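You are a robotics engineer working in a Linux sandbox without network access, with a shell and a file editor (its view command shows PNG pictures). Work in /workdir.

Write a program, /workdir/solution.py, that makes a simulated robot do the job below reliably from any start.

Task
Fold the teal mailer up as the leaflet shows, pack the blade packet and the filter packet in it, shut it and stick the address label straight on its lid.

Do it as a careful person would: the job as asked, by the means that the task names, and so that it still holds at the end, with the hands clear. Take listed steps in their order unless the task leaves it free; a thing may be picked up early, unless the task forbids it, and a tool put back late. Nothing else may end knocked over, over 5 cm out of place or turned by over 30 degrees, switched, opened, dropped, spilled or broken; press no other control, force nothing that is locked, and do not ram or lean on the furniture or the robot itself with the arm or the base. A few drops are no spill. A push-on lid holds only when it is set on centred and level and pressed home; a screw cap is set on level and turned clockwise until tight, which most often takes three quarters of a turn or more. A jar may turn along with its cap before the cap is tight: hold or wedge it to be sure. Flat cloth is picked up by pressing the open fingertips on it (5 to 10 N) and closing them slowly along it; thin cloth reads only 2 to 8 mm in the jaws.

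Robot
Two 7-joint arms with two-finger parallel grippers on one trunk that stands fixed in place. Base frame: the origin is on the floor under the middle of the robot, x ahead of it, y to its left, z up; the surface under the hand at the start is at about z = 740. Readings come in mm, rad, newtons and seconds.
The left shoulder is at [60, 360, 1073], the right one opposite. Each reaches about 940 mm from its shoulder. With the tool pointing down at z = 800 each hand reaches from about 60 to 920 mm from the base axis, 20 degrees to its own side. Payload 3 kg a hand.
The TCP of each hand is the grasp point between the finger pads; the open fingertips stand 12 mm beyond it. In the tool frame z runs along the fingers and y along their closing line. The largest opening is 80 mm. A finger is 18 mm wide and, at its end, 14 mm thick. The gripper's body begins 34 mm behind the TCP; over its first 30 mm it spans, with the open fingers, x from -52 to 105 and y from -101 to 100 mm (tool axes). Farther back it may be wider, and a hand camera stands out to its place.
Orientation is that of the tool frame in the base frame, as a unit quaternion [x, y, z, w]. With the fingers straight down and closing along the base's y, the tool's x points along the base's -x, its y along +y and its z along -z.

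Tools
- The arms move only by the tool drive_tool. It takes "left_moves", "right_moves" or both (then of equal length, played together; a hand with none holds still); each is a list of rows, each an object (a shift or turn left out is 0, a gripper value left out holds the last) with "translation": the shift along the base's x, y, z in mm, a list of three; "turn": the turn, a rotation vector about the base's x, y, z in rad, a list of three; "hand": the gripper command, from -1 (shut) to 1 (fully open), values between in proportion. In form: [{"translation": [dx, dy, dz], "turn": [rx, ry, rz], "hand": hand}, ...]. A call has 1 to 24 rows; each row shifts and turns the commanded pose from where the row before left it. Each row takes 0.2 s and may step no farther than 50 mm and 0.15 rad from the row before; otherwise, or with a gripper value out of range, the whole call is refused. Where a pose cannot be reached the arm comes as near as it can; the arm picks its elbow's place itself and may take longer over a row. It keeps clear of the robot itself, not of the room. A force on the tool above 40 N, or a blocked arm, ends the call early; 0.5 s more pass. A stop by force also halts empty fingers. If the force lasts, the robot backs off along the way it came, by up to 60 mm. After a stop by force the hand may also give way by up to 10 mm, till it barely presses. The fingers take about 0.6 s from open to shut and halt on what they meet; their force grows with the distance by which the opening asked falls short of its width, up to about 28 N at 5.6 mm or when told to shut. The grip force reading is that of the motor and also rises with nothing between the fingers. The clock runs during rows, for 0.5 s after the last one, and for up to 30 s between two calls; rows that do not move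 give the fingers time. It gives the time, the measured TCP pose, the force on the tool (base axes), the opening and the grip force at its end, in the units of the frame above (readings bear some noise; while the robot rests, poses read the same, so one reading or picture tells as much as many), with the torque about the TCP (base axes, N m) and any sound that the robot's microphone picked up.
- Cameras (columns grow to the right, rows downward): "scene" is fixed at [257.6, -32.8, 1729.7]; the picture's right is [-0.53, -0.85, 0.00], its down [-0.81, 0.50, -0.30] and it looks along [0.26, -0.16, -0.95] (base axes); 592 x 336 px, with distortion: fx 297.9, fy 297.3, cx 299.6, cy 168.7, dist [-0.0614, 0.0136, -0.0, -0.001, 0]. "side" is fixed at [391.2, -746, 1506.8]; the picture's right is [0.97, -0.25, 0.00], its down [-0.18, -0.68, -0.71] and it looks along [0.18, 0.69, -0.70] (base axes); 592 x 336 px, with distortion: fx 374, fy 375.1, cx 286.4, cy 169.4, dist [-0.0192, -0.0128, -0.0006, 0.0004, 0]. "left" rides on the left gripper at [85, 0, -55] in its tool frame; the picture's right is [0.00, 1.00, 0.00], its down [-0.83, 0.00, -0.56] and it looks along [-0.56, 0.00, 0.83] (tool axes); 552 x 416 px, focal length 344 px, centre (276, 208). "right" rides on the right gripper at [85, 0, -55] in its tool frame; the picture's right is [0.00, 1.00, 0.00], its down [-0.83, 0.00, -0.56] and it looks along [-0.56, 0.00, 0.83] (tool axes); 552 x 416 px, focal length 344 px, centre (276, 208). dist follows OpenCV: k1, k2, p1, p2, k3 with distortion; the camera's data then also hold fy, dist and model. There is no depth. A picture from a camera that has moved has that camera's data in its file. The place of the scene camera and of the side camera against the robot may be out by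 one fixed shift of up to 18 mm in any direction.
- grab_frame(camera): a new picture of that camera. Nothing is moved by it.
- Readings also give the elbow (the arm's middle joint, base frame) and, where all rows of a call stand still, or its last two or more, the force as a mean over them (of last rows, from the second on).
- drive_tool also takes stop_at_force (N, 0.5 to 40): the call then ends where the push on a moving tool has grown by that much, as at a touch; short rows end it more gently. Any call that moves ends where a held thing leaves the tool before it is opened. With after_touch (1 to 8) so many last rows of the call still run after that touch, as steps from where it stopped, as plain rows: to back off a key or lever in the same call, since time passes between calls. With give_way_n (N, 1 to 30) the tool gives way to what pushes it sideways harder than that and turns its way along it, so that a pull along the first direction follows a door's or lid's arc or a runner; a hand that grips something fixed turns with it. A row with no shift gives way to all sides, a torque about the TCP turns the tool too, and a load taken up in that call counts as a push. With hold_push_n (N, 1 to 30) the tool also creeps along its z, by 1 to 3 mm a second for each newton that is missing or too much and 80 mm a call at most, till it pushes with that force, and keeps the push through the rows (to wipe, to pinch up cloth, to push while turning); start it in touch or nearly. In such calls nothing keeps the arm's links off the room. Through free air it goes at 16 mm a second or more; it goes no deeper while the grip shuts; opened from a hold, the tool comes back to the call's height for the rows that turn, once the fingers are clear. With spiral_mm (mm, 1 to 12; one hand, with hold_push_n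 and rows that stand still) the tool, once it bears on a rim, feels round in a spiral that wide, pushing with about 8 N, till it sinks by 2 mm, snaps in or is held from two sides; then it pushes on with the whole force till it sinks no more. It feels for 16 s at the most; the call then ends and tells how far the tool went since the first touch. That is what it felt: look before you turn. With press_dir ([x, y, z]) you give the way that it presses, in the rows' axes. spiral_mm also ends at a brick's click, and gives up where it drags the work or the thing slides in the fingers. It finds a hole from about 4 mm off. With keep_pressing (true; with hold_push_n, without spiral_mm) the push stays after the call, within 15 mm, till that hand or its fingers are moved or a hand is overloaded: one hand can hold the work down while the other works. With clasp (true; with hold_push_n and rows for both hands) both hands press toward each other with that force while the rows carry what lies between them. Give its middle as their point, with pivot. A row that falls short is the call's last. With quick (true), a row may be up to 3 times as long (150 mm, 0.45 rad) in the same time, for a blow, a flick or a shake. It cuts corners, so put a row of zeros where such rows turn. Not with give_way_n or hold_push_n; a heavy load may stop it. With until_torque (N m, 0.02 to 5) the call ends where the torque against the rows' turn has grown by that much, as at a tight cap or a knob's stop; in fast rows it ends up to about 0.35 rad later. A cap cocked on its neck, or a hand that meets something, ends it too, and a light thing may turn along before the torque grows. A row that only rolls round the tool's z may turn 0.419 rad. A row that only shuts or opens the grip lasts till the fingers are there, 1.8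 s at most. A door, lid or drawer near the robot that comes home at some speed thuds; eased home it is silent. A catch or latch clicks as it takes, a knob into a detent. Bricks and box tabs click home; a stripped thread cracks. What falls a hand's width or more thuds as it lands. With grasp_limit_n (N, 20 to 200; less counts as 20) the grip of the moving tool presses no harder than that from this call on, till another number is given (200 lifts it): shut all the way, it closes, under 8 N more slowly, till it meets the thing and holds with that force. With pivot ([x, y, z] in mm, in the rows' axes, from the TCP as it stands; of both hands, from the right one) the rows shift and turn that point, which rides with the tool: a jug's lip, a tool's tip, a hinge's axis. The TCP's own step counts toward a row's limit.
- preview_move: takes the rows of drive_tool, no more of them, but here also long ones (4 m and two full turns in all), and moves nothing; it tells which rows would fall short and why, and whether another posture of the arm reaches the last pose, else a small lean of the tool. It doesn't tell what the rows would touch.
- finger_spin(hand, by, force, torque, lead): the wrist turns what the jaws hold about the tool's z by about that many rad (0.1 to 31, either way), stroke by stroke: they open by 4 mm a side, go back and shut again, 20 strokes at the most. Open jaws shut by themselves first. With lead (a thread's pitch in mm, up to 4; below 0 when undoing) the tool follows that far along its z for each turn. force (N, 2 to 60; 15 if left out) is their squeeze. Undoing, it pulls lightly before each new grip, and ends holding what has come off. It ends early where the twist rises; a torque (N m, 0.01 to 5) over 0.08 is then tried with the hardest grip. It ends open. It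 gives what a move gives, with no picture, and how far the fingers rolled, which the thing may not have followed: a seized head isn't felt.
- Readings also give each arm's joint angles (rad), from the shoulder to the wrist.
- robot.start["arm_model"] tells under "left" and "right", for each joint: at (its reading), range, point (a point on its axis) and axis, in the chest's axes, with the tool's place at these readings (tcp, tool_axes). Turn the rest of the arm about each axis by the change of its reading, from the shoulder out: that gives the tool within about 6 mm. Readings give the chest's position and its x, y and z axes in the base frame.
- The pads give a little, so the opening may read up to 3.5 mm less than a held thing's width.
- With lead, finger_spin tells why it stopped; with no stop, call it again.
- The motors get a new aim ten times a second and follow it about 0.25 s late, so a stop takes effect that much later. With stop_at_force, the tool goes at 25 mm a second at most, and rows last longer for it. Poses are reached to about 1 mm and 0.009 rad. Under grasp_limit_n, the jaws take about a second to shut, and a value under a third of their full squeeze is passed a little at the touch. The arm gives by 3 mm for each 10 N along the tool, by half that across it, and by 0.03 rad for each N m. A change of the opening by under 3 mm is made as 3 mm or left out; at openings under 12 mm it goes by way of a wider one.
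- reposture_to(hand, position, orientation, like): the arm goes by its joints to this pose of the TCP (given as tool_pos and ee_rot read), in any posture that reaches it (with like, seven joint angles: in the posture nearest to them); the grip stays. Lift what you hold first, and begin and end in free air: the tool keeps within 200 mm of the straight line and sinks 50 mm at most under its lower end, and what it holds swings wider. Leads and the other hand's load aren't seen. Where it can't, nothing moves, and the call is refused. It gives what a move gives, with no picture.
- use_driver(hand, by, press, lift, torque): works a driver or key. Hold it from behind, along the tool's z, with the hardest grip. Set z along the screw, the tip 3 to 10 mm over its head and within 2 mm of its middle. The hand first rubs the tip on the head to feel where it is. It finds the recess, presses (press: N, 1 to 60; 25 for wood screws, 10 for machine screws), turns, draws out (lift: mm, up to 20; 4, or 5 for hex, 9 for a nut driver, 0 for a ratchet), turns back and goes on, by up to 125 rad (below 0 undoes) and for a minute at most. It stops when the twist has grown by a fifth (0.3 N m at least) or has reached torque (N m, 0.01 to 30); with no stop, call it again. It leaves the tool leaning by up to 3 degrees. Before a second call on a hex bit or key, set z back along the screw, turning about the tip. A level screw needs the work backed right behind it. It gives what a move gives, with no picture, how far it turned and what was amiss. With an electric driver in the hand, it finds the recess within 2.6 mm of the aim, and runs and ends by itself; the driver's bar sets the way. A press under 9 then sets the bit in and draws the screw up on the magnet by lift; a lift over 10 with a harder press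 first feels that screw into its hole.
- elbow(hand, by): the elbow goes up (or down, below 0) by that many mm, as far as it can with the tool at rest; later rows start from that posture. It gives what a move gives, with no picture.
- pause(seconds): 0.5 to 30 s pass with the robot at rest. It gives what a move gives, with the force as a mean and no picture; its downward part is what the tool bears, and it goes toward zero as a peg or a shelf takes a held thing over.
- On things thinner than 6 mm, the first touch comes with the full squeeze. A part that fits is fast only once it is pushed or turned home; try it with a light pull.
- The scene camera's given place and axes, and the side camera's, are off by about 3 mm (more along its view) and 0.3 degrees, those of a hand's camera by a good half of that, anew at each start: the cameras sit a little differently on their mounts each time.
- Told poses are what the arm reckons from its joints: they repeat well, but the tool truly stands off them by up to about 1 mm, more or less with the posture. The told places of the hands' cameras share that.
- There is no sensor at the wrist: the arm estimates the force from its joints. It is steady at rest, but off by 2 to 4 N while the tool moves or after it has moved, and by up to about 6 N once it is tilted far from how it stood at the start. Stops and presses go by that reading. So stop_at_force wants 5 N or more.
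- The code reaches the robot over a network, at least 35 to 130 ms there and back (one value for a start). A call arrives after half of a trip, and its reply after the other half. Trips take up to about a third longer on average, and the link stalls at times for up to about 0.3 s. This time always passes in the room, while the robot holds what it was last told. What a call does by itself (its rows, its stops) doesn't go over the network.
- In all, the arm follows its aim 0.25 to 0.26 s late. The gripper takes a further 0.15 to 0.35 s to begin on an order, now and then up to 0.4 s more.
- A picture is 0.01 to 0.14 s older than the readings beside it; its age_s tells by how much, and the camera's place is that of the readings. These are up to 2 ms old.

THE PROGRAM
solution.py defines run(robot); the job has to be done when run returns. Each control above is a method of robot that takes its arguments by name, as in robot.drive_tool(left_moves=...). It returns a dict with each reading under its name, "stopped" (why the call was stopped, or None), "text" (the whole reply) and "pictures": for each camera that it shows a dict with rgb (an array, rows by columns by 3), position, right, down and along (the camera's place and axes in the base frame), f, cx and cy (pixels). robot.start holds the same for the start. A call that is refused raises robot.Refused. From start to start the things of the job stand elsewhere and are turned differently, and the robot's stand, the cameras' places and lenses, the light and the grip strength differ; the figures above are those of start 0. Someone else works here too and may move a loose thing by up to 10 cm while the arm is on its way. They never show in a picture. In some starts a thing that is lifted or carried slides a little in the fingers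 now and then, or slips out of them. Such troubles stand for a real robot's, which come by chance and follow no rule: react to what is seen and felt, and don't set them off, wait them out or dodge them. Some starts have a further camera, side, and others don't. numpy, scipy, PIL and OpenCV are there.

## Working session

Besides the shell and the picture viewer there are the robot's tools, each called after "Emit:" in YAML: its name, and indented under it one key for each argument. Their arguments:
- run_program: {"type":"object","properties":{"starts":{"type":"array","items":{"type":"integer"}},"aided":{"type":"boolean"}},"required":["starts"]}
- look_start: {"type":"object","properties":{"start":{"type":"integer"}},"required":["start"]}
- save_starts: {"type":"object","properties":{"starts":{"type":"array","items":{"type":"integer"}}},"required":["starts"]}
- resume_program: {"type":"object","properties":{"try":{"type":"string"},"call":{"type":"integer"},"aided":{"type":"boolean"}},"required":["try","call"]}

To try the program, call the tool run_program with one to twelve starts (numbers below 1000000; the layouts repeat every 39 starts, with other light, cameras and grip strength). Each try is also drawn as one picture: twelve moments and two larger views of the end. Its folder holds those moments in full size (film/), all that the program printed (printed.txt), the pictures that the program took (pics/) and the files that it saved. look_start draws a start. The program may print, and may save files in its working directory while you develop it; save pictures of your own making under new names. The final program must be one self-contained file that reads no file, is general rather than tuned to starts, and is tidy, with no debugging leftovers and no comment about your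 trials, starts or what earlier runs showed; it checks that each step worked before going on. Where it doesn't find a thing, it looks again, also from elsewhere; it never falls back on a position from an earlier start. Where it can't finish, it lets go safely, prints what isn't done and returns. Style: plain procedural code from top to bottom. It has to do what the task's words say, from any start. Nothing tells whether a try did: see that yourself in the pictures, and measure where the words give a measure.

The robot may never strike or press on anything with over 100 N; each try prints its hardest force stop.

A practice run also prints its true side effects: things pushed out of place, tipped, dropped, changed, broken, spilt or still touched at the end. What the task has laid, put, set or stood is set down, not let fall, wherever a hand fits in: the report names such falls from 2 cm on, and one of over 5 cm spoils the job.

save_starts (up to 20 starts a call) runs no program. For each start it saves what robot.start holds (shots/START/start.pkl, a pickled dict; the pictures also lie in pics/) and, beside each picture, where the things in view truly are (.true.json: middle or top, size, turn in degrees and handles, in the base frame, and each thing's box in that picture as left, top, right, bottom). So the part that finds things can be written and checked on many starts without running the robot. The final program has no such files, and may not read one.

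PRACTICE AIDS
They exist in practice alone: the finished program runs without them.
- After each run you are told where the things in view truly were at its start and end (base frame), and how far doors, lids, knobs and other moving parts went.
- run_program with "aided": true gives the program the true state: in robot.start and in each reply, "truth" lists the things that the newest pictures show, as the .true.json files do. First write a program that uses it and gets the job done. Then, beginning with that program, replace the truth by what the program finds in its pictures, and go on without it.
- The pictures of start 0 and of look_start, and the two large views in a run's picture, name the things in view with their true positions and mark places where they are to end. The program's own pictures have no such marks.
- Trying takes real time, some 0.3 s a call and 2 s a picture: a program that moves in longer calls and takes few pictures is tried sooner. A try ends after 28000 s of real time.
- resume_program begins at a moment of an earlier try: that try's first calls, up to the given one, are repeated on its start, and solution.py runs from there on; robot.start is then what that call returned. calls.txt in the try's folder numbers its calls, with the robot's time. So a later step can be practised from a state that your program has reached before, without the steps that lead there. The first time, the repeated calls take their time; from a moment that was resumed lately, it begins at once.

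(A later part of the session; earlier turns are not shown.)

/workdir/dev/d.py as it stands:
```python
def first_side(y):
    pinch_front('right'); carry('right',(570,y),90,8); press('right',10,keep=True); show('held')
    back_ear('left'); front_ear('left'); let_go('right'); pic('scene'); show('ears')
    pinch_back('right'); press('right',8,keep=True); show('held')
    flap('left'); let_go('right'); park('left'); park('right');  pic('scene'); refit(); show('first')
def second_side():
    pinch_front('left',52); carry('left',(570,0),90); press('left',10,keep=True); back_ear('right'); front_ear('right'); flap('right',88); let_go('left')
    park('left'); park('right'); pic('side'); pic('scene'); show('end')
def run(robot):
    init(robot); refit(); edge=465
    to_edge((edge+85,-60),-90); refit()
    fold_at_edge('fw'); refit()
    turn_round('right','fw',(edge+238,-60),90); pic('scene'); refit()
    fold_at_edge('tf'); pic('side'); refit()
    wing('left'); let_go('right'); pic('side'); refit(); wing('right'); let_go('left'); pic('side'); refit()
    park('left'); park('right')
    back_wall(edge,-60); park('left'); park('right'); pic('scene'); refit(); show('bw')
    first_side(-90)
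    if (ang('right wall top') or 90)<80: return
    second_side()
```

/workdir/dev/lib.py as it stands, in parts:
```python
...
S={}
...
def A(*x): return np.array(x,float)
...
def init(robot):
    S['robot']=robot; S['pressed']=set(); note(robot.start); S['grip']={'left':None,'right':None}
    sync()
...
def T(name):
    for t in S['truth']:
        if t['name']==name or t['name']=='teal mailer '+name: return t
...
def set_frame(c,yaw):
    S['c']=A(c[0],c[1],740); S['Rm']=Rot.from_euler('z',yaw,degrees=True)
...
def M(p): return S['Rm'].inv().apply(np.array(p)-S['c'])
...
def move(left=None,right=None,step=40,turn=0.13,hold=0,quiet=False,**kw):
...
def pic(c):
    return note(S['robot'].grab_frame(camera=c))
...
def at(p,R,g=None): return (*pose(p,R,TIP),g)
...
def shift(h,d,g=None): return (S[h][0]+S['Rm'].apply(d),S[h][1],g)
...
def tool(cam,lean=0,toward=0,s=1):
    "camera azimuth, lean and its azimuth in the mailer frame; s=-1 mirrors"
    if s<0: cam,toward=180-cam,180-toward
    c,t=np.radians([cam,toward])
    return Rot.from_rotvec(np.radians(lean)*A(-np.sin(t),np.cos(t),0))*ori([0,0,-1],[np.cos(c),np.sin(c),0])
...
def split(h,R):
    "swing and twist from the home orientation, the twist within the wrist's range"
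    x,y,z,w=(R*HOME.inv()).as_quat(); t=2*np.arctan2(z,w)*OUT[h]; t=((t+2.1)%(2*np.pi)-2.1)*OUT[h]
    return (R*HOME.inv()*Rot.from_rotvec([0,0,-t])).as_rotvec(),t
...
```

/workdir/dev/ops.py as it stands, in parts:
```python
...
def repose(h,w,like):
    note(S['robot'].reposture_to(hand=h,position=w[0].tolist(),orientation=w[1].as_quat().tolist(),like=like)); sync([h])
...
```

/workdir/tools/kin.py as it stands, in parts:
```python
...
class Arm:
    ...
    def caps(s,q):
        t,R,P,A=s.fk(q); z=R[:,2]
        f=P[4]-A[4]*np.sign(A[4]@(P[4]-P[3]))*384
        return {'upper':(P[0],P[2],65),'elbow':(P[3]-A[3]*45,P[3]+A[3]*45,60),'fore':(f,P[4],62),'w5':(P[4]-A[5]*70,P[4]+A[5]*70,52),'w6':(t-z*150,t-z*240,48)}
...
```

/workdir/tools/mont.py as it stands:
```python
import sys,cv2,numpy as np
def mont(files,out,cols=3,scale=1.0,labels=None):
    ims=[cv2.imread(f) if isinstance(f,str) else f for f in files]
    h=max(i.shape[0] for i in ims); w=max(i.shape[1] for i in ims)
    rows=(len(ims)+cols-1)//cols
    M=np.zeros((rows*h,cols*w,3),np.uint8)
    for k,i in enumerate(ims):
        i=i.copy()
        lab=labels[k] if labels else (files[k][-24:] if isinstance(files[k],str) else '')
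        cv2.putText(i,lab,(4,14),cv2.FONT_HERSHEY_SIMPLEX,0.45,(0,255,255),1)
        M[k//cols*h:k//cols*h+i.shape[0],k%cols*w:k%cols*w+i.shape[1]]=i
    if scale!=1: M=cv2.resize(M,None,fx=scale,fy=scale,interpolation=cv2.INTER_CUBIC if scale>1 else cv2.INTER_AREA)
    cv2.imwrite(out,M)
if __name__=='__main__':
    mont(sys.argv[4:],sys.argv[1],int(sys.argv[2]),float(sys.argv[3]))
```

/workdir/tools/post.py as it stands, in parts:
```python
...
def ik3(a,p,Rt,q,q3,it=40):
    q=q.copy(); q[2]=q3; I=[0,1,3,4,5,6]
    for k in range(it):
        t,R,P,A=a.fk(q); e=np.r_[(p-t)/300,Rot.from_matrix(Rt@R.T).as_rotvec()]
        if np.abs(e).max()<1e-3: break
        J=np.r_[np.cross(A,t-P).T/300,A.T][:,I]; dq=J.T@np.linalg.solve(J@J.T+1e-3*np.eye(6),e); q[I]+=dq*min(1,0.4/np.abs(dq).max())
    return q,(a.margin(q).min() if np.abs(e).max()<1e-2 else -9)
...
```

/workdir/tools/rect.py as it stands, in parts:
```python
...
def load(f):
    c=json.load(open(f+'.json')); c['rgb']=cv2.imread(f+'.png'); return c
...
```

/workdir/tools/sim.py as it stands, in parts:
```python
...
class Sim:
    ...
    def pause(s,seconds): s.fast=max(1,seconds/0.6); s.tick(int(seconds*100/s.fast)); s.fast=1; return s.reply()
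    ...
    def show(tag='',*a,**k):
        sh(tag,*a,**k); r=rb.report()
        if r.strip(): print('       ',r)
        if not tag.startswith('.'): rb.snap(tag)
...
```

```bash
cd /workdir; cat tools/post.py tools/kin.py; cat /tmp/t.py; cat tools/sim.py
```

```text
"best swivels for logged two-hand paths"
import sys; sys.path.insert(0,'/workdir/tools')
from sim import *
import sim as _s
_c=Sim.check
def check(s,hs):
    s.path=getattr(s,'path',[]); s.path.append({h:(s.cmd[h][0].copy(),s.cmd[h][1].as_matrix(),s.q[h][6]) for h in H}); _c(s,hs)
Sim.check=check
def ik3(a,p,Rt,q,q3,it=40):
    q=q.copy(); q[2]=q3; I=[0,1,3,4,5,6]
    for k in range(it):
        t,R,P,A=a.fk(q); e=np.r_[(p-t)/300,Rot.from_matrix(Rt@R.T).as_rotvec()]
        if np.abs(e).max()<1e-3: break
        J=np.r_[np.cross(A,t-P).T/300,A.T][:,I]; dq=J.T@np.linalg.solve(J@J.T+1e-3*np.eye(6),e); q[I]+=dq*min(1,0.4/np.abs(dq).max())
    return q,(a.margin(q).min() if np.abs(e).max()<1e-2 else -9)
def table(rb,path,d=(0,0,0),n=10,Q=(-0.8,-0.4,0,0.4,0.8,1.2),tag=''):
    path=[path[i] for i in np.linspace(0,len(path)-1,n).astype(int)]; sol={}
    for h in H:
        for q3 in Q:
            q=np.array([0.5-q3,0.6,q3,2.1,0,0.6,path[0][h][2]]); qs=[];mg=9
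            for w in path: q,m=ik3(rb.arm[h],w[h][0]+d,w[h][1],q,q3); qs.append(q); mg=min(mg,m)
            sol[h,q3]=qs,mg
    print(tag,d,'rows left q3, cols right q3'); print('        '+' '.join('%4.1f(%4.1f)'%(b,sol['right',b][1]) for b in Q))
    for a in Q: print('%4.1f(%4.1f)'%(a,sol['left',a][1]),' '.join('%10d'%min(apart(rb.arm['left'],x,rb.arm['right'],y)[0] for x,y in zip(sol['left',a][0],sol['right',b][0])) for b in Q))
def follow(a,path,h,q,d):
    qs=[];mg=9;err=0
    for w in path: q,e=a.ik(w[h][0]+d,w[h][1],q,it=12); qs.append(q); mg=min(mg,a.margin(q).min()); err=max(err,e)
    return qs,(mg if err<3 else -err)
def search(rb,path,h,qo=None,D=((0,0,0),),n=24,tag='',top=6):
    path=[path[i] for i in np.unique(np.linspace(0,len(path)-1,n).astype(int))]; a=rb.arm[h]; out=[]; seen=[]; o=[x for x in H if x!=h][0]
    for q3 in(-0.9,-0.4,0.1,0.6,1.0,1.4):
        for q5 in(-1.8,0,1.8):
            for q7 in(-2.6,-0.8,1.0):
                q,m=ik3(a,*path[0][h][:2],np.array([0.5-q3,0.6,q3,2.1,q5,0.6,q7]),q3)
                if m<0.05 or any(np.abs(q-x).max()<0.2 for x in seen): continue
                seen.append(q); res=[]
                for d in D:
                    d=np.array(d,float); qs,mg=follow(a,path,h,a.ik(path[0][h][0]+d,path[0][h][1],q,it=30)[0],d); cl=999
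                    if qo is not None:
                        po,_=follow(rb.arm[o],path,o,rb.arm[o].ik(path[0][o][0]+d,path[0][o][1],np.array(qo,float),it=30)[0],d)
                        cl=min((apart(a,x,rb.arm[o],y)[0]) for x,y in zip(qs,po))
                    res.append((round(mg,2),cl))
                out.append((min(min(m/0.3,c/60) for m,c in res),q.round(1).tolist(),res))
    print(tag,h)
    for x in sorted(out,reverse=True)[:top]: print('   %.2f'%x[0],x[1],[(float(a),int(b)) for a,b in x[2]])
import numpy as np
from scipy.spatial.transform import Rotation as Rot
def skew(a): return np.array([[0,-a[2],a[1]],[a[2],0,-a[0]],[-a[1],a[0],0]])
class Arm:
    def __init__(s,m,chest=(0,0,1073)):
        s.q0=np.array(m['at']); s.lim=np.array(m['range']); s.P=np.array(m['point'])+chest; s.A=np.array(m['axis']); s.A/=np.linalg.norm(s.A,axis=1)[:,None]
        s.t=np.array(m['tcp'])+chest; s.R=Rot.from_matrix(np.array(m['tool_axes']).T).as_matrix(); s.K=[skew(a) for a in s.A]; s.K2=[k@k for k in s.K]
    def fk(s,q):
        R=np.eye(3); t=np.zeros(3); P=[];A=[]
        for i in range(7):
            p=R@s.P[i]+t; P.append(p); A.append(R@s.A[i]); d=q[i]-s.q0[i]
            R=R@(np.eye(3)+np.sin(d)*s.K[i]+(1-np.cos(d))*s.K2[i]); t=p-R@s.P[i]
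        return R@s.t+t,R@s.R,np.array(P),np.array(A)
    def ik(s,p,Rt,q,it=25):
        q=q.copy(); mid=s.lim.mean(1); rng=(s.lim[:,1]-s.lim[:,0])/2
        for k in range(it):
            t,R,P,A=s.fk(q); e=np.r_[(p-t)/300,Rot.from_matrix(Rt@R.T).as_rotvec()]
            if k>2 and np.abs(e).max()<3e-4: break
            J=np.r_[np.cross(A,t-P).T/300,A.T]; Ji=J.T@np.linalg.inv(J@J.T+2e-3*np.eye(6))
            x=(q-mid)/rng; g=-0.25*x**9
            dq=Ji@e+((np.eye(7)-Ji@J)@g if k<it-6 else 0); q=np.clip(q+dq*min(1,0.4/np.abs(dq).max()),s.lim[:,0],s.lim[:,1])
        t,R,P,A=s.fk(q)
        return q,np.linalg.norm(p-t)+200*Rot.from_matrix(Rt@R.T).magnitude()
    def margin(s,q): return np.minimum(q-s.lim[:,0],s.lim[:,1]-q)
    def caps(s,q):
        t,R,P,A=s.fk(q); z=R[:,2]
        f=P[4]-A[4]*np.sign(A[4]@(P[4]-P[3]))*384
        return {'upper':(P[0],P[2],65),'elbow':(P[3]-A[3]*45,P[3]+A[3]*45,60),'fore':(f,P[4],62),'w5':(P[4]-A[5]*70,P[4]+A[5]*70,52),'w6':(t-z*150,t-z*240,48)}
def segd(a,b,c,d):
    s=np.linspace(0,1,15)[:,None]; X=a+(b-a)*s; v=d-c; k=np.clip((X-c)@v/(v@v),0,1)
    return np.linalg.norm(X-c-k[:,None]*v,axis=1).min()
def spheres(s,q):
    t,R,P,A=s.fk(q); S=[]
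    o=P[5]+A[5]*((P[4]-P[5])@A[5]); m=s.A[0][2]; z5=m*A[4]; y5=m*A[5]; x5=np.cross(y5,z5)
    for c,r in(((0,30,0),50),((0,82,0),50),((0,0,-220),55),((0,52,-180),42),((0,80,-140),32),((0,85,-110),32),((0,90,-80),32),((0,95,-50),32),((0,-9,0),50)): S.append(('l5',o+c[0]*x5+c[1]*y5+c[2]*z5,r))
    z=R[:,2]
    for d in(245,210,175,140): S.append(('l6' if d>200 else 'l7',t-z*d,45))
    S.append(('l6',(o+t-z*210)/2,45))
    e=P[3]+A[3]*((P[2]-P[3])@A[3])
    for d in(-60,-20,20,60): S.append(('el',e+A[3]*d,55))
    for d in(290,325): S.append(('l4',o-z5*d,56))
    for d in np.linspace(0,250,6): S.append(('up',P[1]+m*A[2]*d,60))
    return S
def apart(a,qa,b,qb):
    Sa,Sb=spheres(a,qa),spheres(b,qb); Pa,Pb=np.array([x[1] for x in Sa]),np.array([x[1] for x in Sb])
    D=np.linalg.norm(Pa[:,None]-Pb[None],axis=2)-np.array([x[2] for x in Sa])[:,None]-np.array([x[2] for x in Sb]); i,j=np.unravel_index(D.argmin(),D.shape)
    return round(D[i,j]),Sa[i][0]+'.%d/'%i+Sb[j][0]+'.%d'%j
import sys; sys.path.insert(0,'/workdir/tools')
from post import *
def f(G,rb):
    globals().update({k:v for k,v in G.items() if k not in('PAN','H','P')})
    S['q']=0; i=rb.K.index('lid'); rb.mx[i]=np.radians(136); rb.mx[rb.K.index('tf')]=np.radians(170)
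    init(rb); refit(); park('left'); park('right'); 
    def sh(tag='',*a,**k): marks[tag]=len(rb.path); sh0(tag,*a,**k)
    sh0=G['show']; G['show']=sh
    shut_lid()
marks={}
rb=go(['dev/lib.py','dev/ops.py','dev/d.py'],fn=f,c=(535,-40),yaw=90,edge=465,lock='lr',rest={'fw':89,'tf':94,'llw':94,'rlw':94,'bw':89,'lid':-79,'lfe':90,'rfe':90,'lbe':90,'rbe':90},views=((10,15),),cols=5)
P=rb.path[marks['behind']:marks['pressed']]
search(rb,P,'left',qo=[0,1,0.6,1.3,-0.2,1.4,-2.5])
"offline replica with floating hands. usage: sim.py PROG.py [start] [key=val...]"
import sys,json,glob,pickle,numpy as np,os,mujoco,time
sys.path.insert(0,'/workdir/tools')
from geom import *; from kin import *
from mont import mont
H=('left','right')
LONG={'fw':'front wall','bw':'back wall','lid':'lid','tf':'tuck flap'}
for s,n in(('r','right'),('l','left')):
    for k,v in dict(fe='front ear',be='back ear',ow='outer wall',wt='wall top',iw='inner wall',lw='lid wing').items(): LONG[s+k]=n+' '+v
MY={k:{'fw':.23,'bw':.23,'lid':.21,'tf':.2}.get(k) or {'fe':.07,'be':.07,'ow':.15,'wt':.14,'iw':.14,'lw':.13}[k[1:]] for k in LONG}
def fl(a): return ' '.join('%.6g'%x for x in np.ravel(a))
def wq(R): return np.roll(R.as_quat(),1)
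class Sim:
    class Refused(Exception): pass
    def __init__(s,start=31,edge=465,mu=0.75,c=None,yaw=None,rest={},ik=True,lock=(),err=(0,0,0),things=()):
        s.start=pickle.load(open(f'/workdir/shots/{start}/start.pkl','rb')); th={}
        for f in glob.glob(f'/workdir/shots/{start}/pics/*.true.json'):
            for t in json.load(open(f))['things']: th[t['name']]=t
        c=c or th['teal mailer']['centre'][:2]; yaw=th['teal mailer']['yaw'] if yaw is None else yaw
        s.err=np.array(err,float); assets=''; s.verts={}
        def mesh(n,V,x=''):
            nonlocal assets; lo,hi=V.min(0),V.max(0)
            if len(V)==8 and np.all((V==lo)|(V==hi)):
                s.verts[n]=V; return f'<geom name="{n}" type="box" pos="{fl((lo+hi)/2000)}" size="{fl((hi-lo)/2000)}" {x}/>'
            assets+=f'<mesh name="{n}" vertex="{fl(V/1000)}"/>'; s.verts[n]=V
            return f'<geom name="{n}" type="mesh" mesh="{n}" {x}/>'
        def panel(n):
            par,pv,ax,poly=PAN[n]
            j=f'<joint name="{n}" pos="{fl(np.r_[pv,0]/1000)}" axis="{fl([*ax,0])}" armature="2e-5" damping="0.002" range="-170 180"/>' if par else '<freejoint name="base"/>'
            at='' if par else f'pos="{c[0]/1000} {c[1]/1000} 0.7416" euler="0 0 {yaw}"'
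            return f'<body name="{n}" {at}>{j}{mesh(n,slab(poly),"density=%r friction=%r"%("260",os.environ.get("MU","0.8")))}'+''.join(panel(k) for k in PAN if PAN[k][0]==n)+'</body>'
        bodies=panel('base'); eq=act=''
        for h in H:
            P=hand_parts(0); g=lambda n:mesh(h[0].upper()+n,P[n],f'mass="0" friction="{mu}" priority="2"')
            b=''.join(f'<joint name="{h}{i}" type="slide" axis="{fl(np.eye(3)[i])}" stiffness="5500" damping="250"/>' for i in range(3))
            b+=f'<joint name="{h}b" type="ball" stiffness="33" damping="1.5"/><inertial pos="0 0 0" mass="2" diaginertia=".02 .02 .02"/>'
            b+=''.join(g(n) for n in P if n[0]!='f')
            for sg,n in((1,'f+'),(-1,'f-')):
                b+=f'<body name="{h}{n}" gravcomp="1"><joint name="{h}{n}" type="slide" axis="0 {sg} 0" damping="100" armature="0.5" range="0 0.041" solreflimit="0.005 1" solimplimit="0.99 0.999 0.001"/><inertial pos="0 0 0" mass=".05" diaginertia="1e-5 1e-5 1e-5"/>{g(n+"tip")}{g(n+"mid")}</body>'
            bodies+=f'<body name="{h}" gravcomp="1">{b}</body>'
            eq+=f'<joint joint1="{h}f+" joint2="{h}f-" solref="0.005 1" solimp="0.99 0.999 0.001"/>'
            act+=f'<position joint="{h}f+" kp="20000" forcerange="-56 56"/>'
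        s.things={}
        for n in things:
            if n not in th: continue
            t=th[n]; V=box(*[(-x/2,x/2) for x in t['size']]); s.things[n]=t['size']
            bodies+=f'<body name="{n}" pos="{t["centre"][0]/1000} {t["centre"][1]/1000} {(740.1+t["size"][2]/2)/1000}" euler="0 0 {t["yaw"]}"><freejoint/>{mesh(n,V,"density=%r friction=%r"%("500","0.5"))}</body>'
        ex=''.join(f'<exclude body1="{h}f+" body2="{h}f-"/>' for h in H)+''.join(f'<exclude body1="{x}ow" body2="{x}iw"/>' for x in 'lr')
        xml=f'''<mujoco><option timestep="0.0025" integrator="implicitfast" cone="elliptic" impratio="10"><flag multiccd="enable"/></option>
<default><geom solref="0.005 1" solimp="0.98 0.995 0.0003"/></default><asset>{assets}</asset>
<worldbody><geom name="table" type="box" pos="{edge/1000+.35} 0 0.725" size=".35 1 .015" friction="0.7" priority="1"/>{bodies}</worldbody>
<contact>{ex}</contact><equality>{eq}</equality><actuator>{act}</actuator></mujoco>'''
        s.m=m=mujoco.MjModel.from_xml_string(xml); s.d=d=mujoco.MjData(m); s.edge=edge
        s.K=list(LONG); s.j=np.array([m.joint(k).id for k in s.K]); s.qa=m.jnt_qposadr[s.j]; s.my=np.array([MY[k] for k in s.K])
        s.rest=np.radians([rest.get(k,0) for k in s.K]); s.mx=np.where(s.rest!=0,np.abs(s.rest)/0.644+0.175,0); d.qpos[s.qa]=s.rest; s.relax=np.where(s.rest!=0,0.85,1.0); s.locked=set()
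        for x in lock:
            for k in('ow','wt','iw'): i=s.K.index(x+k); d.qpos[s.qa[i]]=np.pi/2
        s.ha={h:m.joint(h+'0').qposadr[0] for h in H}; s.ik=ik
        s.arm={h:Arm(s.start['arm_model'][h]) for h in H}; s.q={h:np.array(s.start[h+'_joint angles']) for h in H}
        s.cmd={h:[np.array(s.start[h+'_tool_pos']),Rot.from_quat(s.start[h+'_ee_rot']),80.] for h in H}; s.g={h:80. for h in H}; s.keep={}
        for h in H: s.place(h)
        s.n=-1; s.log={}; s.W={}; s.shots=[]; s.gn=[m.geom(i).name for i in range(m.ngeom)]; s.tick(30); s.start.update(s.reply())
    def place(s,h):
        a=s.ha[h]; p,R,g=s.cmd[h]; s.d.qpos[a:a+9]=np.r_[(p+s.err)/1000,wq(R),g/2000,g/2000]; s.aim(h,p,R)
    def aim(s,h,p,R): a=s.ha[h]; s.m.qpos_spring[a:a+7]=np.r_[(p+s.err)/1000,wq(R)]
    def force(s,h): a=s.ha[h]; return 5500*(s.d.qpos[a:a+3]-s.m.qpos_spring[a:a+3])
    def tick(s,n=1):
        m,d=s.m,s.d
        for _ in range(n):
            q=d.qpos[s.qa]; s.mx=np.maximum(s.mx,np.abs(q)); e0=0.19+0.42*np.maximum(s.mx-0.19,0)
            s.relax=np.where(np.abs(q-s.rest)>0.95*e0*s.relax,s.relax+(0.85-s.relax)*0.01/7*s.fast,s.relax); e=e0*s.relax
            s.rest=np.clip(s.rest,q-e,q+e); k=s.my/e0; r=s.rest.copy()
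            for x in 'lr':
                I=[s.K.index(x+n) for n in('ow','wt','iw')]
                if x not in s.locked and abs(q[I[0]]-np.pi/2)<0.08 and abs(q[I].sum()-1.5*np.pi)<0.06: s.locked.add(x); print('   click',x)
                if x in s.locked: k[I]=8; r[I]=np.pi/2
            m.jnt_stiffness[s.j]=k; m.qpos_spring[s.qa]=r
            for i,h in enumerate(H):
                if h in s.keep:
                    N,u=s.keep[h]; dv=u*np.clip(1.5*(N+s.force(h)@u),-16,16)*0.01; s.cmd[h][0]=s.cmd[h][0]+dv; a=s.ha[h]; m.qpos_spring[a:a+3]+=dv/1000
                t=s.cmd[h][2]; t=t if t>0.01 else -6; s.g[h]+=np.clip(t-s.g[h],-1.35,1.35); d.ctrl[i]=s.g[h]/2000
            mujoco.mj_step(m,d,4); s.nt=getattr(s,'nt',0)+1
            if s.nt%5==0:
                f=np.zeros(6); tot={}
                for i,(a,b) in enumerate(d.contact.geom):
                    a,b=sorted((s.gn[a],s.gn[b]))
                    if a[0] in 'LR' or s.verbose and 'table' not in(a,b): mujoco.mj_contactForce(m,d,i,f); tot[a,b]=tot.get((a,b),0)+f[0]
                for h in H: tot['F',h[0]]=np.linalg.norm(s.force(h))
                for k,v in tot.items(): s.log[k]=max(s.log.get(k,0),v)
    verbose=False; fast=1
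    def gap(s,h): a=s.ha[h]; return 1000*(s.d.qpos[a+7]+s.d.qpos[a+8])
    def truth(s):
        d=s.d; out=[]
        for n,k in [('teal mailer','base')]+[(n,n) for n in s.things]:
            b=d.body(k); R=b.xmat.reshape(3,3)
            out.append({'name':n,'centre':(b.xpos*1000).round(1).tolist(),'yaw':round(float(np.degrees(np.arctan2(R[1,0],R[0,0]))),1),'tilt':round(float(np.degrees(np.arccos(min(1,R[2,2]))))),'size':s.things.get(n)})
        for k,a,j in zip(s.K,s.qa,s.j): out.append({'name':'teal mailer '+LONG[k],'now':round(float(np.degrees(d.qpos[a])),1),'pivot':(d.xanchor[j]*1000).tolist(),'centre':(d.body(k).xipos*1000).tolist()})
        return out
    def reply(s,stopped=None):
        s.n+=1; r={'stopped':stopped,'text':'time:','time':s.d.time,'truth':s.truth(),'pictures':{}}
        for h in H:
            a=s.ha[h]; q=s.d.qpos
            r.update({h+'_tool_pos':(q[a:a+3]*1000-s.err).tolist(),h+'_ee_rot':np.roll(q[a+3:a+7],-1).tolist(),h+'_finger_gap':max(0,s.gap(h)),h+'_ft_force':s.force(h).tolist(),h+'_finger_force':0,h+'_joint angles':s.q[h].tolist()})
        return r
    def report(s):
        c=' '.join('%s/%s:%.0f'%(a.replace('tip',''),b,v) for (a,b),v in sorted(s.log.items()) if v>0.05)
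        w=' '.join('!%s=%s'%kv for kv in s.W.items()); s.log={}; s.W={}
        return c+' '+w
    def snap(s,tag=''):
        G=[{},{},{},{}]; b=s.d.body('base'); yaw=np.arctan2(b.xmat[3],b.xmat[0]); Q=Rot.from_euler('z',-yaw); c=np.r_[b.xpos[:2]*1000,740]
        for n,V in s.verts.items():
            b=s.d.body(s.m.geom(n).bodyid[0]); G[0 if n in PAN else 1 if n[0]=='L' else 2 if n[0]=='R' else 3][n]=Q.apply(V@b.xmat.reshape(3,3).T+b.xpos*1000-c)
        s.shots.append((tag,list(zip(G,(TEAL,CL,CR,(200,200,200))))))
    def film(s,views=((-60,30),),cols=4,size=(400,320),sc=0.85):
        ims=[render(g,az,el,ctr=np.array([0,20,70]),s=sc,size=size,title=t) for t,g in s.shots for az,el in views]
        if ims: mont(ims,'/workdir/out/sim.png',cols,1,['']*len(ims))
    def check(s,hs):
        if not s.ik: return
        def w(k,v,t=''):
            if v<s.W.get(k,(1e9,))[0]: s.W[k]=(round(float(v),2),t)
        for h in hs:
            s.q[h],e=s.arm[h].ik(s.cmd[h][0],s.cmd[h][1].as_matrix(),s.q[h],it=14); mg=s.arm[h].margin(s.q[h])
            if e>3: w(h+'_unreach',-e)
            if mg.min()<0.08: w(h+'_lim',mg.min(),'j%d'%(mg.argmin()+1))
        C={h:s.arm[h].caps(s.q[h]) for h in H}
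        dd,t=apart(s.arm['left'],s.q['left'],s.arm['right'],s.q['right'])
        if dd<80: w('arms',dd,t)
        for h in hs:
            z=min((min(c[0][2],c[1][2])-c[2],n) for n,c in C[h].items())
            if z[0]<770: w(h+'_low',z[0]-740,z[1])
    def pause(s,seconds): s.fast=max(1,seconds/0.6); s.tick(int(seconds*100/s.fast)); s.fast=1; return s.reply()
    def grab_frame(s,camera): return s.reply()
    def reposture_to(s,hand,position,orientation,like=None):
        s.keep.pop(hand,None); a=s.arm[hand]; q0=s.q[hand].copy(); p=np.array(position); Rt=Rot.from_quat(orientation).as_matrix()
        like=q0 if like is None else np.array(like,float); q=like.copy()
        for i in range(150):
            t,R,P,A=a.fk(q); e=np.r_[(p-t)/300,Rot.from_matrix(Rt@R.T).as_rotvec()]; J=np.r_[np.cross(A,t-P).T/300,A.T]; Ji=J.T@np.linalg.inv(J@J.T+1e-4*np.eye(6))
            dq=Ji@e+(np.eye(7)-Ji@J)@(like-q)*(0.3 if i<130 else 0); q=np.clip(q+dq*min(1,0.3/np.abs(dq).max()),a.lim[:,0]+.02,a.lim[:,1]-.02)
        if np.abs(e).max()>0.01: print('   reposture failed',hand,q.round(1))
        n=int(np.abs(q-q0).max()/0.1)+2; low=1e9
        for k in np.linspace(0,1,n)[1:]:
            s.q[hand]=q0+k*(q-q0); t,R,_,_=a.fk(s.q[hand]); p0,R0=s.cmd[hand][:2]; v=(Rot.from_matrix(R)*R0.inv()).as_rotvec(); low=min(low,t[2])
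            for j in range(1,11): s.aim(hand,p0+(t-p0)*j/10,Rot.from_rotvec(v*j/10)*R0); s.tick()
            s.cmd[hand][:2]=t,Rot.from_matrix(R); s.check([hand])
        s.cmd[hand][:2]=p,Rot.from_quat(orientation); s.aim(hand,*s.cmd[hand][:2]); s.tick(50); return s.reply()
    def drive_tool(s,left_moves=None,right_moves=None,hold_push_n=None,press_dir=None,keep_pressing=False,stop_at_force=None,**kw):
        mv={h:m for h,m in(('left',left_moves),('right',right_moves)) if m}; N=len(next(iter(mv.values()))); assert N<=24; stop=None
        for h in mv:
            s.keep.pop(h,None)
            if hold_push_n: s.keep[h]=(hold_push_n,np.array(press_dir,float) if press_dir is not None else s.cmd[h][1].apply([0,0,1]))
        F0={h:s.force(h) for h in mv}
        if hold_push_n:
            for i in range(500):
                if all(-s.force(h)@s.keep[h][1]>0.8*hold_push_n for h in mv): break
                s.tick()
        for i in range(N):
            D={h:(np.array(m[i].get('translation',[0,0,0.])),np.array(m[i].get('turn',[0,0,0.]))) for h,m in mv.items()}; n=20
            for h,(dp,v) in D.items():
                assert np.linalg.norm(dp)<=50.001 and np.linalg.norm(v)<=0.1501,(dp,v)
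                if 'hand' in mv[h][i]: s.cmd[h][2]=(mv[h][i]['hand']+1)*40
                if stop_at_force: n=max(n,int(np.linalg.norm(dp)/25*100))
            dR={h:Rot.from_rotvec(v/n) for h,(dp,v) in D.items()}
            for k in range(n):
                for h,(dp,v) in D.items(): S=s.cmd[h]; S[0]=S[0]+dp/n; S[1]=dR[h]*S[1]; s.aim(h,S[0],S[1])
                s.tick()
                if k%4==3:
                    for h in H:
                        a=s.m.joint(h+'0').dofadr[0]; F=s.d.qfrc_constraint[a:a+3]
                        if np.linalg.norm(F)>40: stop='40 N on '+h; s.keep.pop(h,None)
                        elif stop_at_force and h in mv and np.linalg.norm(F-F0[h])>stop_at_force: stop='touch '+h
                    if stop: break
            s.check(mv)
            if stop: break
        if stop:
            for h in mv: a=s.ha[h]; s.cmd[h][0]=s.d.qpos[a:a+3]*1000-s.err; s.aim(h,*s.cmd[h][:2])
        s.tick(50)
        if not keep_pressing:
            for h in mv: s.keep.pop(h,None)
        return s.reply(stop)
def go(files,fn='run',views=((-60,30),),cols=4,**kw):
    rb=Sim(**kw); G={}
    for f in files: exec(compile(open('/workdir/'+f).read(),f,'exec'),G)
    sh=G['show']
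    def show(tag='',*a,**k):
        sh(tag,*a,**k); r=rb.report()
        if r.strip(): print('       ',r)
        if not tag.startswith('.'): rb.snap(tag)
    G['show']=show; os.chdir('/workdir/out'); t=time.time()
    try: G[fn](rb) if isinstance(fn,str) else fn(G,rb)
    finally: print('calls',rb.n,'time',round(rb.d.time),'cpu',round(time.time()-t)); rb.film(views,cols)
    return rb
```

```bash
cd /workdir; cat > /tmp/l.py <<'E'
import sys; sys.path.insert(0,'/workdir/tools')
from post import *
G={}; exec(open('/workdir/dev/lib.py').read(),G); globals().update({k:v for k,v in G.items() if k not in('PAN','H','P')})
st=pickle.load(open('/workdir/shots/31/start.pkl','rb')); a=Arm(st['arm_model']['right']); print(a.lim)
def best(p,R):
    out=[]
    for q3 in(-1.4,-0.9,-0.4,0.1,0.6,1.0,1.4,1.9):
        for q5 in(-1.8,0,1.8):
            for q7 in(-2.2,-0.8,1.0,2.2):
                q,m=ik3(a,p,R.as_matrix(),np.array([0.5-q3,0.3,q3,2.3,q5,0.3,q7]),q3)
                if m>0: 
                    C=a.caps(q); low=min(min(c[0][2],c[1][2])-c[2] for c in C.values())
                    out.append((round(m,2),q.round(1).tolist(),int(low)))
    out.sort(reverse=True); res=[]
    for o in out:
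        if all(np.abs(np.array(o[1])-r[1]).max()>0.5 for r in res): res.append(o)
    return res[:2]
for c,y in(((614,-404),-94),((458,-462),-66),((558,-330),-114),((640,-256),-54),((651,-228),-112),((794,-359),-90),((546,-449),-92),((761,-477),-60),((535,-40),-90),((600,-100),-90)):
    set_frame(c,y); print(c,y)
    for cam in(0,180):
        p,R,_=at(A(0,-27,79),tool(cam,55,-90)); print('  cam',cam,best(p,R))
E
python3 /tmp/l.py
```

```text
[[-2.86234  2.86234]
 [-1.72788  1.72788]
 [-2.86234  2.86234]
 [ 0.10472  3.03687]
 [-2.86234  2.86234]
 [-0.57596  3.12414]
 [-3.64774  2.07694]]
(614, -404) -94
  cam 0 []
  cam 180 []
(458, -462) -66
  cam 0 [(np.float64(0.28), [-1.6, 0.3, 1.0, 2.8, 2.0, 0.6, 1.7], 863), (np.float64(0.25), [-0.6, 0.1, 0.1, 2.8, 2.0, 0.8, 1.8], 863)]
  cam 180 [(np.float64(0.28), [-1.6, 0.3, 1.0, 2.8, 2.0, 0.6, -1.5], 863), (np.float64(0.25), [-0.6, 0.1, 0.1, 2.8, 2.0, 0.8, -1.4], 863)]
(558, -330) -114
  cam 0 [(np.float64(0.47), [0.6, 0.3, -0.4, 2.6, -2.3, 0.7, 1.4], 864), (np.float64(0.45), [1.2, 0.5, -0.9, 2.5, -2.4, 0.5, 1.6], 863)]
  cam 180 [(np.float64(0.48), [1.2, 0.5, -0.9, 2.5, -2.4, 0.5, -1.5], 863), (np.float64(0.47), [0.6, 0.3, -0.4, 2.6, -2.3, 0.7, -1.7], 864)]
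(640, -256) -54
  cam 0 [(np.float64(0.4), [-0.5, 0.5, 0.6, 2.3, 2.4, 0.4, 1.7], 863), (np.float64(0.23), [-1.0, 0.8, 1.0, 2.2, 2.6, 0.2, 1.1], 863)]
  cam 180 [(np.float64(0.53), [-0.0, 0.4, 0.1, 2.3, 2.3, 0.6, -1.2], 863), (np.float64(0.47), [1.0, 0.6, -0.9, 2.4, 2.4, 1.0, -0.9], 863)]
(651, -228) -112
  cam 0 [(np.float64(0.82), [0.7, 0.5, -0.4, 2.2, -2.0, 0.5, 1.2], 864), (np.float64(0.71), [-0.2, 0.5, 0.6, 2.3, -2.1, 0.9, 0.9], 864)]
  cam 180 [(np.float64(0.82), [1.2, 0.7, -0.9, 2.2, -2.0, 0.3, -1.7], 863), (np.float64(0.78), [0.3, 0.5, 0.1, 2.2, -2.1, 0.7, -2.1], 863)]
(794, -359) -90
  cam 0 [(np.float64(0.21), [-1.0, 1.1, 1.0, 1.8, -2.6, 0.5, 0.2], 852), (np.float64(0.18), [-2.0, -1.5, 1.9, 1.9, 2.7, 0.7, -2.9], 820)]
  cam 180 [(np.float64(0.21), [-1.0, 1.1, 1.0, 1.8, -2.7, 0.5, -2.9], 852), (np.float64(0.19), [0.9, 1.0, -0.9, 1.8, 2.7, 0.5, -0.4], 863)]
(546, -449) -92
  cam 0 [(np.float64(0.02), [0.8, 0.4, -0.9, 2.7, 2.8, 0.8, 2.0], 863)]
  cam 180 [(np.float64(0.02), [0.8, 0.4, -0.9, 2.7, 2.8, 0.8, -1.1], 863)]
(761, -477) -60
  cam 0 [(np.float64(0.49), [-1.3, 1.2, 1.0, 2.0, -0.3, -0.1, -2.7], 808), (np.float64(0.37), [-1.3, 1.4, 1.0, 1.9, -1.0, 0.0, -2.1], 801)]
  cam 180 [(np.float64(1.05), [-0.4, 0.7, 0.1, 1.9, 1.8, 0.6, -0.9], 864), (np.float64(0.7), [0.5, 0.9, -0.9, 1.9, 2.2, 1.1, -0.6], 863)]
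(535, -40) -90
  cam 0 [(np.float64(0.72), [1.1, 0.4, -0.4, 2.3, -2.1, 0.6, 1.2], 863), (np.float64(0.69), [0.6, 0.4, 0.1, 2.3, -2.1, 0.7, 1.1], 863)]
  cam 180 [(np.float64(0.74), [1.6, 0.7, -0.9, 2.3, -2.1, 0.3, -1.7], 863), (np.float64(0.69), [0.6, 0.4, 0.1, 2.3, -2.1, 0.7, -2.0], 863)]
(600, -100) -90
  cam 0 [(np.float64(0.53), [0.4, 0.4, 0.1, 2.3, -2.3, 0.6, 1.2], 863), (np.float64(0.44), [-0.5, 0.8, 1.0, 2.4, -2.4, 1.0, 0.8], 863)]
  cam 180 [(np.float64(0.53), [0.4, 0.4, 0.1, 2.3, -2.3, 0.6, -2.0], 863), (np.float64(0.44), [-0.5, 0.8, 1.0, 2.4, -2.4, 1.0, -2.4], 863)]
```

```bash
cd /workdir; cat > /tmp/l2.py <<'E'
exec(open('/tmp/l.py').read().split('for c,y in')[0])
def best(p,R):
    out=[(-1,[])]
    for q3 in(-0.9,0.1,1.0,1.4):
        for q5 in(-1.8,0,1.8):
            for q7 in(-1.6,1.0):
                q,m=ik3(a,p,R.as_matrix(),np.array([0.5-q3,0.3,q3,2.3,q5,0.3,q7]),q3,25)
                if m>0: out.append((round(float(m),2),q.round(1).tolist()))
    return max(out)
P=(((614,-404),-94),((458,-462),-66),((558,-330),-114),((640,-256),-54),((651,-228),-112),((794,-359),-90),((546,-449),-92),((574,-268),-89),((639,-369),-85),((549,-392),-101),((535,-40),-90))
for th in(40,50,60):
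  for psi in(-30,0,30):
    for cam in (0,180):
        R=tool(cam,90-th,-90); n=A(0,np.sin(np.radians(th)),np.cos(np.radians(th))); R=Rot.from_rotvec(np.radians(psi)*n)*R
        r=[]
        for c,y in P:
            set_frame(c,y); p,Rw,_=at(A(0,-27,79),R); r.append(best(p,Rw))
        print(th,psi,cam,' '.join('%5.2f%s'%(m,'?' if not q else '-0+'[1+int(np.sign(q[4]))*(abs(q[4])>1)]) for m,q in r),r[0][1],r[-1][1])
E
time python3 /tmp/l2.py
```

```text
[[-2.86234  2.86234]
 [-1.72788  1.72788]
 [-2.86234  2.86234]
 [ 0.10472  3.03687]
 [-2.86234  2.86234]
 [-0.57596  3.12414]
 [-3.64774  2.07694]]
40 -30 0  0.69- -1.00?  0.62-  0.12-  1.01-  0.94-  0.46-  0.59-  0.61-  0.50-  0.90- [1.0, 0.6, -0.9, 2.3, -2.1, 0.4, 1.1] [0.8, 0.5, 0.1, 2.1, -1.3, 1.1, 0.6]
40 -30 180  0.69- -1.00?  0.62-  0.12-  1.01-  0.94-  0.46-  0.59-  0.61-  0.50-  0.90- [1.0, 0.6, -0.9, 2.3, -2.1, 0.4, -2.0] [0.8, 0.5, 0.1, 2.1, -1.3, 1.1, -2.5]
40 0 0  0.03-  0.29+  0.48-  0.09+  0.81-  0.41-  0.01+  0.16- -1.00?  0.07-  0.71- [-1.2, 0.7, 1.0, 2.4, -2.8, 0.5, 0.7] [0.6, 0.4, 0.1, 2.3, -2.1, 0.6, 1.1]
40 0 180  0.03-  0.29+  0.48-  0.59+  0.81-  0.41-  0.09+  0.16-  0.16+  0.07-  0.77- [-1.2, 0.7, 1.0, 2.4, -2.8, 0.5, -2.4] [1.6, 0.6, -0.9, 2.2, -2.1, 0.2, -1.7]
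40 30 0  0.180 -1.00? -1.00?  0.200 -1.00?  0.420  0.330  0.37+  0.07-  0.26+ -1.00? [-1.5, 1.1, 1.0, 2.6, -0.3, -0.4, -2.4] []
40 30 180  0.71+  0.48+ -1.00?  0.87+ -1.00?  0.99+  0.52+  0.48+  0.77+  0.47+ -1.00? [-1.2, 0.7, 1.0, 2.3, 2.1, 0.3, -1.2] []
50 -30 0  0.71- -1.00?  0.64-  0.38-  1.03-  1.02-  0.53-  0.60-  0.75-  0.51-  0.91- [0.9, 0.6, -0.9, 2.3, -1.9, 0.3, 0.7] [0.7, 0.5, 0.1, 2.1, -1.2, 1.0, 0.4]
50 -30 180  0.71- -1.00?  0.64-  0.38-  0.85-  0.60-  0.53-  0.60-  0.75-  0.51-  0.91- [0.9, 0.6, -0.9, 2.3, -1.9, 0.3, -2.4] [0.7, 0.5, 0.1, 2.1, -1.2, 1.0, -2.7]
50 0 0  0.39-  0.17+  0.54-  0.70-  0.84-  0.69+  0.05-  0.42-  0.44-  0.31-  0.75- [-1.3, 0.7, 1.0, 2.4, -2.5, 0.4, 0.3] [0.5, 0.4, 0.1, 2.3, -1.9, 0.4, 0.8]
50 0 180  0.39-  0.32+  0.54-  0.80+  0.84-  0.69+  0.30+  0.42-  0.48+  0.31-  0.75- [-1.3, 0.7, 1.0, 2.4, -2.5, 0.4, -2.8] [0.5, 0.4, 0.1, 2.3, -1.9, 0.4, -2.3]
50 30 0  0.330  0.090  0.04+  0.640  0.26+  0.54+  0.380  0.10+  0.53-  0.060  0.20+ [-1.4, 1.0, 1.0, 2.5, -0.3, -0.2, -2.2] [1.6, 0.6, -0.9, 2.3, 2.7, 0.6, -3.3]
50 30 180  0.72+  0.48+  0.22+  0.90+  0.26+  1.02+  0.53+  0.56+  0.75+  0.53+  0.20+ [-1.2, 0.7, 1.0, 2.3, 1.8, 0.2, -0.7] [1.6, 0.6, -0.9, 2.3, 2.7, 0.6, -0.2]
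60 -30 0  0.69-  0.07-  0.68-  0.66-  1.060  1.01-  0.55-  0.62-  0.75-  0.52-  0.940 [-0.1, 0.4, 0.1, 2.3, -1.7, 0.6, 0.2] [0.7, 0.5, 0.1, 2.1, -1.0, 0.9, 0.2]
60 -30 180  0.66-  0.07-  0.68-  0.64-  0.76-  0.25-  0.55-  0.62-  0.67-  0.52-  0.81- [-0.1, 0.4, 0.1, 2.3, -1.7, 0.6, -3.0] [-0.1, 0.8, 1.0, 2.1, -1.5, 1.4, -2.8]
60 0 0  0.69-  0.10-  0.61+  0.80-  0.85-  0.71+  0.56-  0.59-  0.76-  0.52-  0.75- [-1.3, 0.7, 1.0, 2.3, -2.0, 0.4, -0.1] [0.5, 0.4, 0.1, 2.3, -1.5, 0.3, 0.5]
60 0 180  0.71+  0.35+  0.61+  0.78+  0.85-  0.71+  0.54+  0.65+  0.76+  0.55+  0.75- [1.0, 0.6, -0.9, 2.3, 2.0, 0.3, 0.0] [0.5, 0.4, 0.1, 2.3, -1.5, 0.3, -2.7]
60 30 0  0.66-  0.350  0.38+  0.840  0.58+  0.79+  0.34+  0.66-  0.690  0.30+  0.53+ [-1.5, 1.0, 1.0, 2.4, -1.2, 0.1, -1.3] [1.6, 0.6, -0.9, 2.3, 2.3, 0.5, -3.0]
60 30 180  0.69+  0.50+  0.49+  0.95+  0.58+  1.01+  0.54+  0.66+  0.78+  0.55+  0.53+ [-0.3, 0.4, 0.1, 2.3, 1.6, 0.5, -0.2] [1.6, 0.6, -0.9, 2.3, 2.3, 0.5, 0.2]
real	0m33.255s
user	0m32.708s
sys	0m0.246s
```

```bash
cd /workdir; cat > dev/e2.py <<'E'
def lab(tag):
    pic('right'); l=T('address label'); print('   label',tag,l and (np.round(M(l['centre']),1).tolist(),l['size'],l['yaw'],l['tilt'],l['foot_top_z']))
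def run(robot):
    init(robot); pic('scene'); l=T('address label'); S['q']=1
    set_frame(l['centre'],l['yaw'])
    th=40; n=A(0,np.sin(np.radians(th)),np.cos(np.radians(th))); R=Rot.from_rotvec(np.radians(-30)*n)*tool(0,90-th,-90)
    repose('right',at(A(0,-70,200),R),[0.1,0.4,0.1,2.3,-2.1,0.6,0.9]); show('near',['right'])
    move(right=at(A(0,-50,90),R,24)); move(right=[at(A(0,-50,75),R),at(A(0,-20,75),R)],step=10,hold=1); show('under',['right']); lab('under')
    move(right=[at(A(0,-23.5,77.5),R,12),at(A(0,-27,80),R,0)],step=2,hold=4); show('pinched',['right']); lab('pinched')
    for s in (10,25,40,52,70):
        L=13.5+s; move(right=at(A(0,-14+s-L*0.766,75+L*0.643),R),step=4,hold=2); show('peel %d'%s,['right']); lab(s)
    move(right=shift('right',[0,0,60]),hold=3); lab('up'); pause(3); lab('up'); pic('side')
E
tools/mk dev/e2.py
```

```text
(no output)
```

Emit:
resume_program:
  try: "036_start31"
  call: 217
  aided: true

```text
start 31: the program ran to its end; ended at 544 s after 22 calls; force stops 0; side effects: spares label is still touched; picture: runs/041_start31/film.png
truly, at the start (base frame, mm): teal mailer middle [595.0, -122.0, 741.0], turned -90.0 degrees; blade packet middle [574.0, 214.0, 748.0], turned 47.0 degrees; teal mailer inside top [599.0, -122.0, 743.0], turned -90.0 degrees; filter packet middle [721.0, 181.0, 748.0], turned -72.0 degrees; address label middle [614.0, -404.0, 815.0], turned -94.0 degrees; teal mailer right front ear middle [514.0, -231.0, 741.0], turned to -0.0 degrees (shut 90.0, open 0.0); teal mailer right outer wall middle [595.0, -240.0, 741.0], turned to -0.0 degrees (shut 90.0, open 0.0); teal mailer right wall top middle [596.0, -272.0, 741.0], turned to 0.0 degrees (shut 90.0, open 0.0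); teal mailer right inner wall middle [596.0, -304.0, 741.0], turned to 0.0 degrees (shut 90.0, open 0.0); teal mailer left inner wall middle [594.0, 59.0, 741.0], turned to 0.0 degrees (shut 90.0, open 0.0); teal mailer front wall middle [512.0, -123.0, 741.0], turned to 0.0 degrees (shut 90.0, open 0.0); teal mailer left wall top middle [594.0, 28.0, 741.0], turned to 0.0 degrees (shut 90.0, open 0.0); label feeder middle [659.0, -407.0, 777.0], turned -94.0 degrees; teal mailer left front ear middle [512.0, -14.0, 741.0], turned to -0.0 degrees (shut 90.0, open 0.0); teal mailer right back ear middle [677.0, -230.0, 741.0], turned to 0.0 degrees (shut 90.0, open 0.0); teal mailer left outer wall middle [594.0, -5.0, 741.0], turned to -0.0 degrees (shut 90.0, open 0.0)
truly, at the end (base frame, mm): teal mailer middle [571.0, 0.0, 741.0], turned 90.0 degrees; blade packet middle [588.0, 202.0, 748.0], turned 29.0 degrees; teal mailer inside top [567.0, 0.0, 743.0], turned 90.0 degrees; filter packet middle [720.0, 189.0, 748.0], turned -77.0 degrees; address label middle [624.0, -405.0, 912.0], turned -94.0 degrees; label feeder middle [659.0, -407.0, 777.0], turned -94.0 degrees; red charging lead middle [603.0, 355.0, 743.0]; teal mailer right lid wing middle [466.0, 75.0, 827.0], turned to 95.1 degrees (shut 90.0, open 0.0); teal mailer right wall top middle [571.0, 85.0, 800.0], turned to 88.6 degrees (shut 90.0, open 0.0); red charging lead middle [603.0, 463.0, 743.0]; teal mailer right outer wall middle [571.0, 89.0, 771.0], turned to 89.5 degrees (shut 90.0, open 0.0); teal mailer right inner wall middle [571.0, 82.0, 771.0], turned to 90.6 degrees (shut 90.0, open 0.0); yellow charging plug middle [724.0, 331.0, 746.0], turned -90.0 degrees; yellow charging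 plug middle [724.0, 379.0, 746.0], turned -90.0 degrees; teal mailer left wall top middle [571.0, -85.0, 800.0], turned to 89.3 degrees (shut 90.0, open 0.0); cracked propeller middle [658.0, -675.0, 745.0], turned -6.0 degrees
truly, parts that move: teal mailer right front ear turns from 90 (shut) to 0 (open) degrees: -0 at the start, -0 to -0 on the way, -0 at the end; teal mailer right outer wall turns from 90 (shut) to 0 (open) degrees: -0 at the start, -0 to 89.5 on the way, 89.5 at the end; teal mailer right wall top turns from 90 (shut) to 0 (open) degrees: 0 at the start, 0 to 88.6 on the way, 88.6 at the end; teal mailer right inner wall turns from 90 (shut) to 0 (open) degrees: 0 at the start, 0 to 90.6 on the way, 90.6 at the end; teal mailer left inner wall turns from 90 (shut) to 0 (open) degrees: 0 at the start, 0 to 90 on the way, 90 at the end; teal mailer front wall turns from 90 (shut) to 0 (open) degrees: 0 at the start, 0 to 0 on the way, 0 at the end; teal mailer left wall top turns from 90 (shut) to 0 (open) degrees: 0 at the start, 0 to 89.3 on the way, 89.3 at the end; teal mailer left front ear turns from 90 (shut) to 0 (open) degrees: -0 at the start, -0 to -0 on the way, -0 at the end
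523.6 near | r tip[0.4, -69.9, 199.4] F[-2.1, 2.9, 2.8] g24.5 q[-0.9 -0.3  1.   2.4  0.3  0.9 -0.1] [-0.  -0.1  0.1  2.6 -1.9  0.6  0.5] | box[-400, -71, 1] y90.0 t0 | llw=94 lwt=89 riw=91 rlw=95 row=90 rwt=89
526.9 under | r tip[-0.6, -20.2, 76.1] F[-0.1, 1.7, 0.4] g24.5 q[-0.9 -0.3  1.   2.4  0.3  0.9 -0.1] [ 0.1  0.4 -0.   2.4 -2.1  0.7  0.8] | box[-400, -71, 1] y90.0 t0 | liw=90 low=90 lwt=89 riw=91 rlw=95 row=90 rwt=89
   label under ([0.0, 0.0, 75.0], [50.0, 75.0, 0.0], -94.0, 1, [814.0, 816.0])
529.6 pinched | r tip[-0.7, -27.8, 80.5] F[0.6, 2.5, -0.2] g0.5 q[-0.9 -0.3  1.   2.4  0.3  0.9 -0.1] [ 0.1  0.4 -0.   2.4 -2.1  0.7  0.8] | box[-400, -71, 1] y90.0 t0 | liw=90 low=90 lwt=89 riw=91 rlw=95 row=90 rwt=89
   label pinched ([-0.6, -6.1, 84.0], [50.0, 75.0, 0.0], -94.0, 29, [812.0, 836.0])
531.3 peel 10 | r tip[-0.4, -21.7, 90.1] F[-1.0, -0.3, -0.2] g0.5 q[-0.9 -0.3  1.   2.4  0.3  0.9 -0.1] [ 0.1  0.3 -0.   2.4 -2.1  0.7  0.8] | box[-400, -71, 1] y90.0 t0 | liw=90 low=90 lwt=89 riw=91 rlw=95 row=90 rwt=89
   label 10 ([-0.1, 2.0, 87.0], [50.0, 75.0, 0.0], -94.0, 15, [815.0, 839.0])
533.0 peel 25 | r tip[-0.5, -18.7, 100.2] F[-1.0, 2.8, -0.3] g0.5 q[-0.9 -0.3  1.   2.4  0.3  0.9 -0.1] [ 0.1  0.3 -0.   2.4 -2.1  0.7  0.7] | box[-400, -71, 1] y90.0 t0 | liw=90 low=90 lwt=89 riw=91 rlw=95 row=90 rwt=89
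   label 25 ([0.7, 4.1, 92.0], [50.0, 75.0, 0.0], -94.0, 25, [815.0, 849.0])
534.9 peel 40 | r tip[-0.5, -15.1, 109.7] F[-1.6, 1.2, -1.1] g0.5 q[-0.9 -0.3  1.   2.4  0.3  0.9 -0.1] [ 0.1  0.3 -0.   2.4 -2.1  0.7  0.7] | box[-400, -71, 1] y90.0 t0 | low=90 lwt=89 riw=91 rlw=95 row=90 rwt=89
   label 40 ([0.6, 6.1, 97.0], [50.0, 75.0, 0.0], -94.0, 34, [815.0, 858.0])
536.6 peel 52 | r tip[-0.6, -12.2, 117.6] F[-2.3, -0.6, -1.0] g0.5 q[-0.9 -0.3  1.   2.4  0.3  0.9 -0.1] [ 0.1  0.3 -0.   2.4 -2.1  0.7  0.7] | box[-400, -71, 1] y90.0 t0 | low=90 lwt=89 riw=91 rlw=95 row=90 rwt=89
   label 52 ([-0.3, 5.0, 101.0], [50.0, 75.0, 0.0], -94.0, 43, [815.0, 866.0])
538.6 peel 70 | r tip[0.1, -8.1, 129.3] F[-1.4, 2.5, -0.4] g0.5 q[-0.9 -0.3  1.   2.4  0.3  0.9 -0.1] [ 0.1  0.3 -0.   2.4 -2.   0.7  0.7] | box[-400, -71, 1] y90.0 t0 | low=90 lwt=89 riw=91 rlw=95 row=90 rwt=89
   label 70 ([0.3, 10.0, 112.0], [50.0, 75.0, 0.0], -94.0, 43, [827.0, 878.0])
   label up ([0.3, 10.0, 172.0], [50.0, 75.0, 0.0], -94.0, 43, [886.0, 937.0])
   label up ([0.3, 10.0, 172.0], [50.0, 75.0, 0.0], -94.0, 43, [886.0, 938.0])
```

```bash
cd /workdir; python3 tools/mont.py out/m.png 3 0.9 $(ls runs/041_start31/pics/*right.png | tail -9)
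```

```text
(no output)
```

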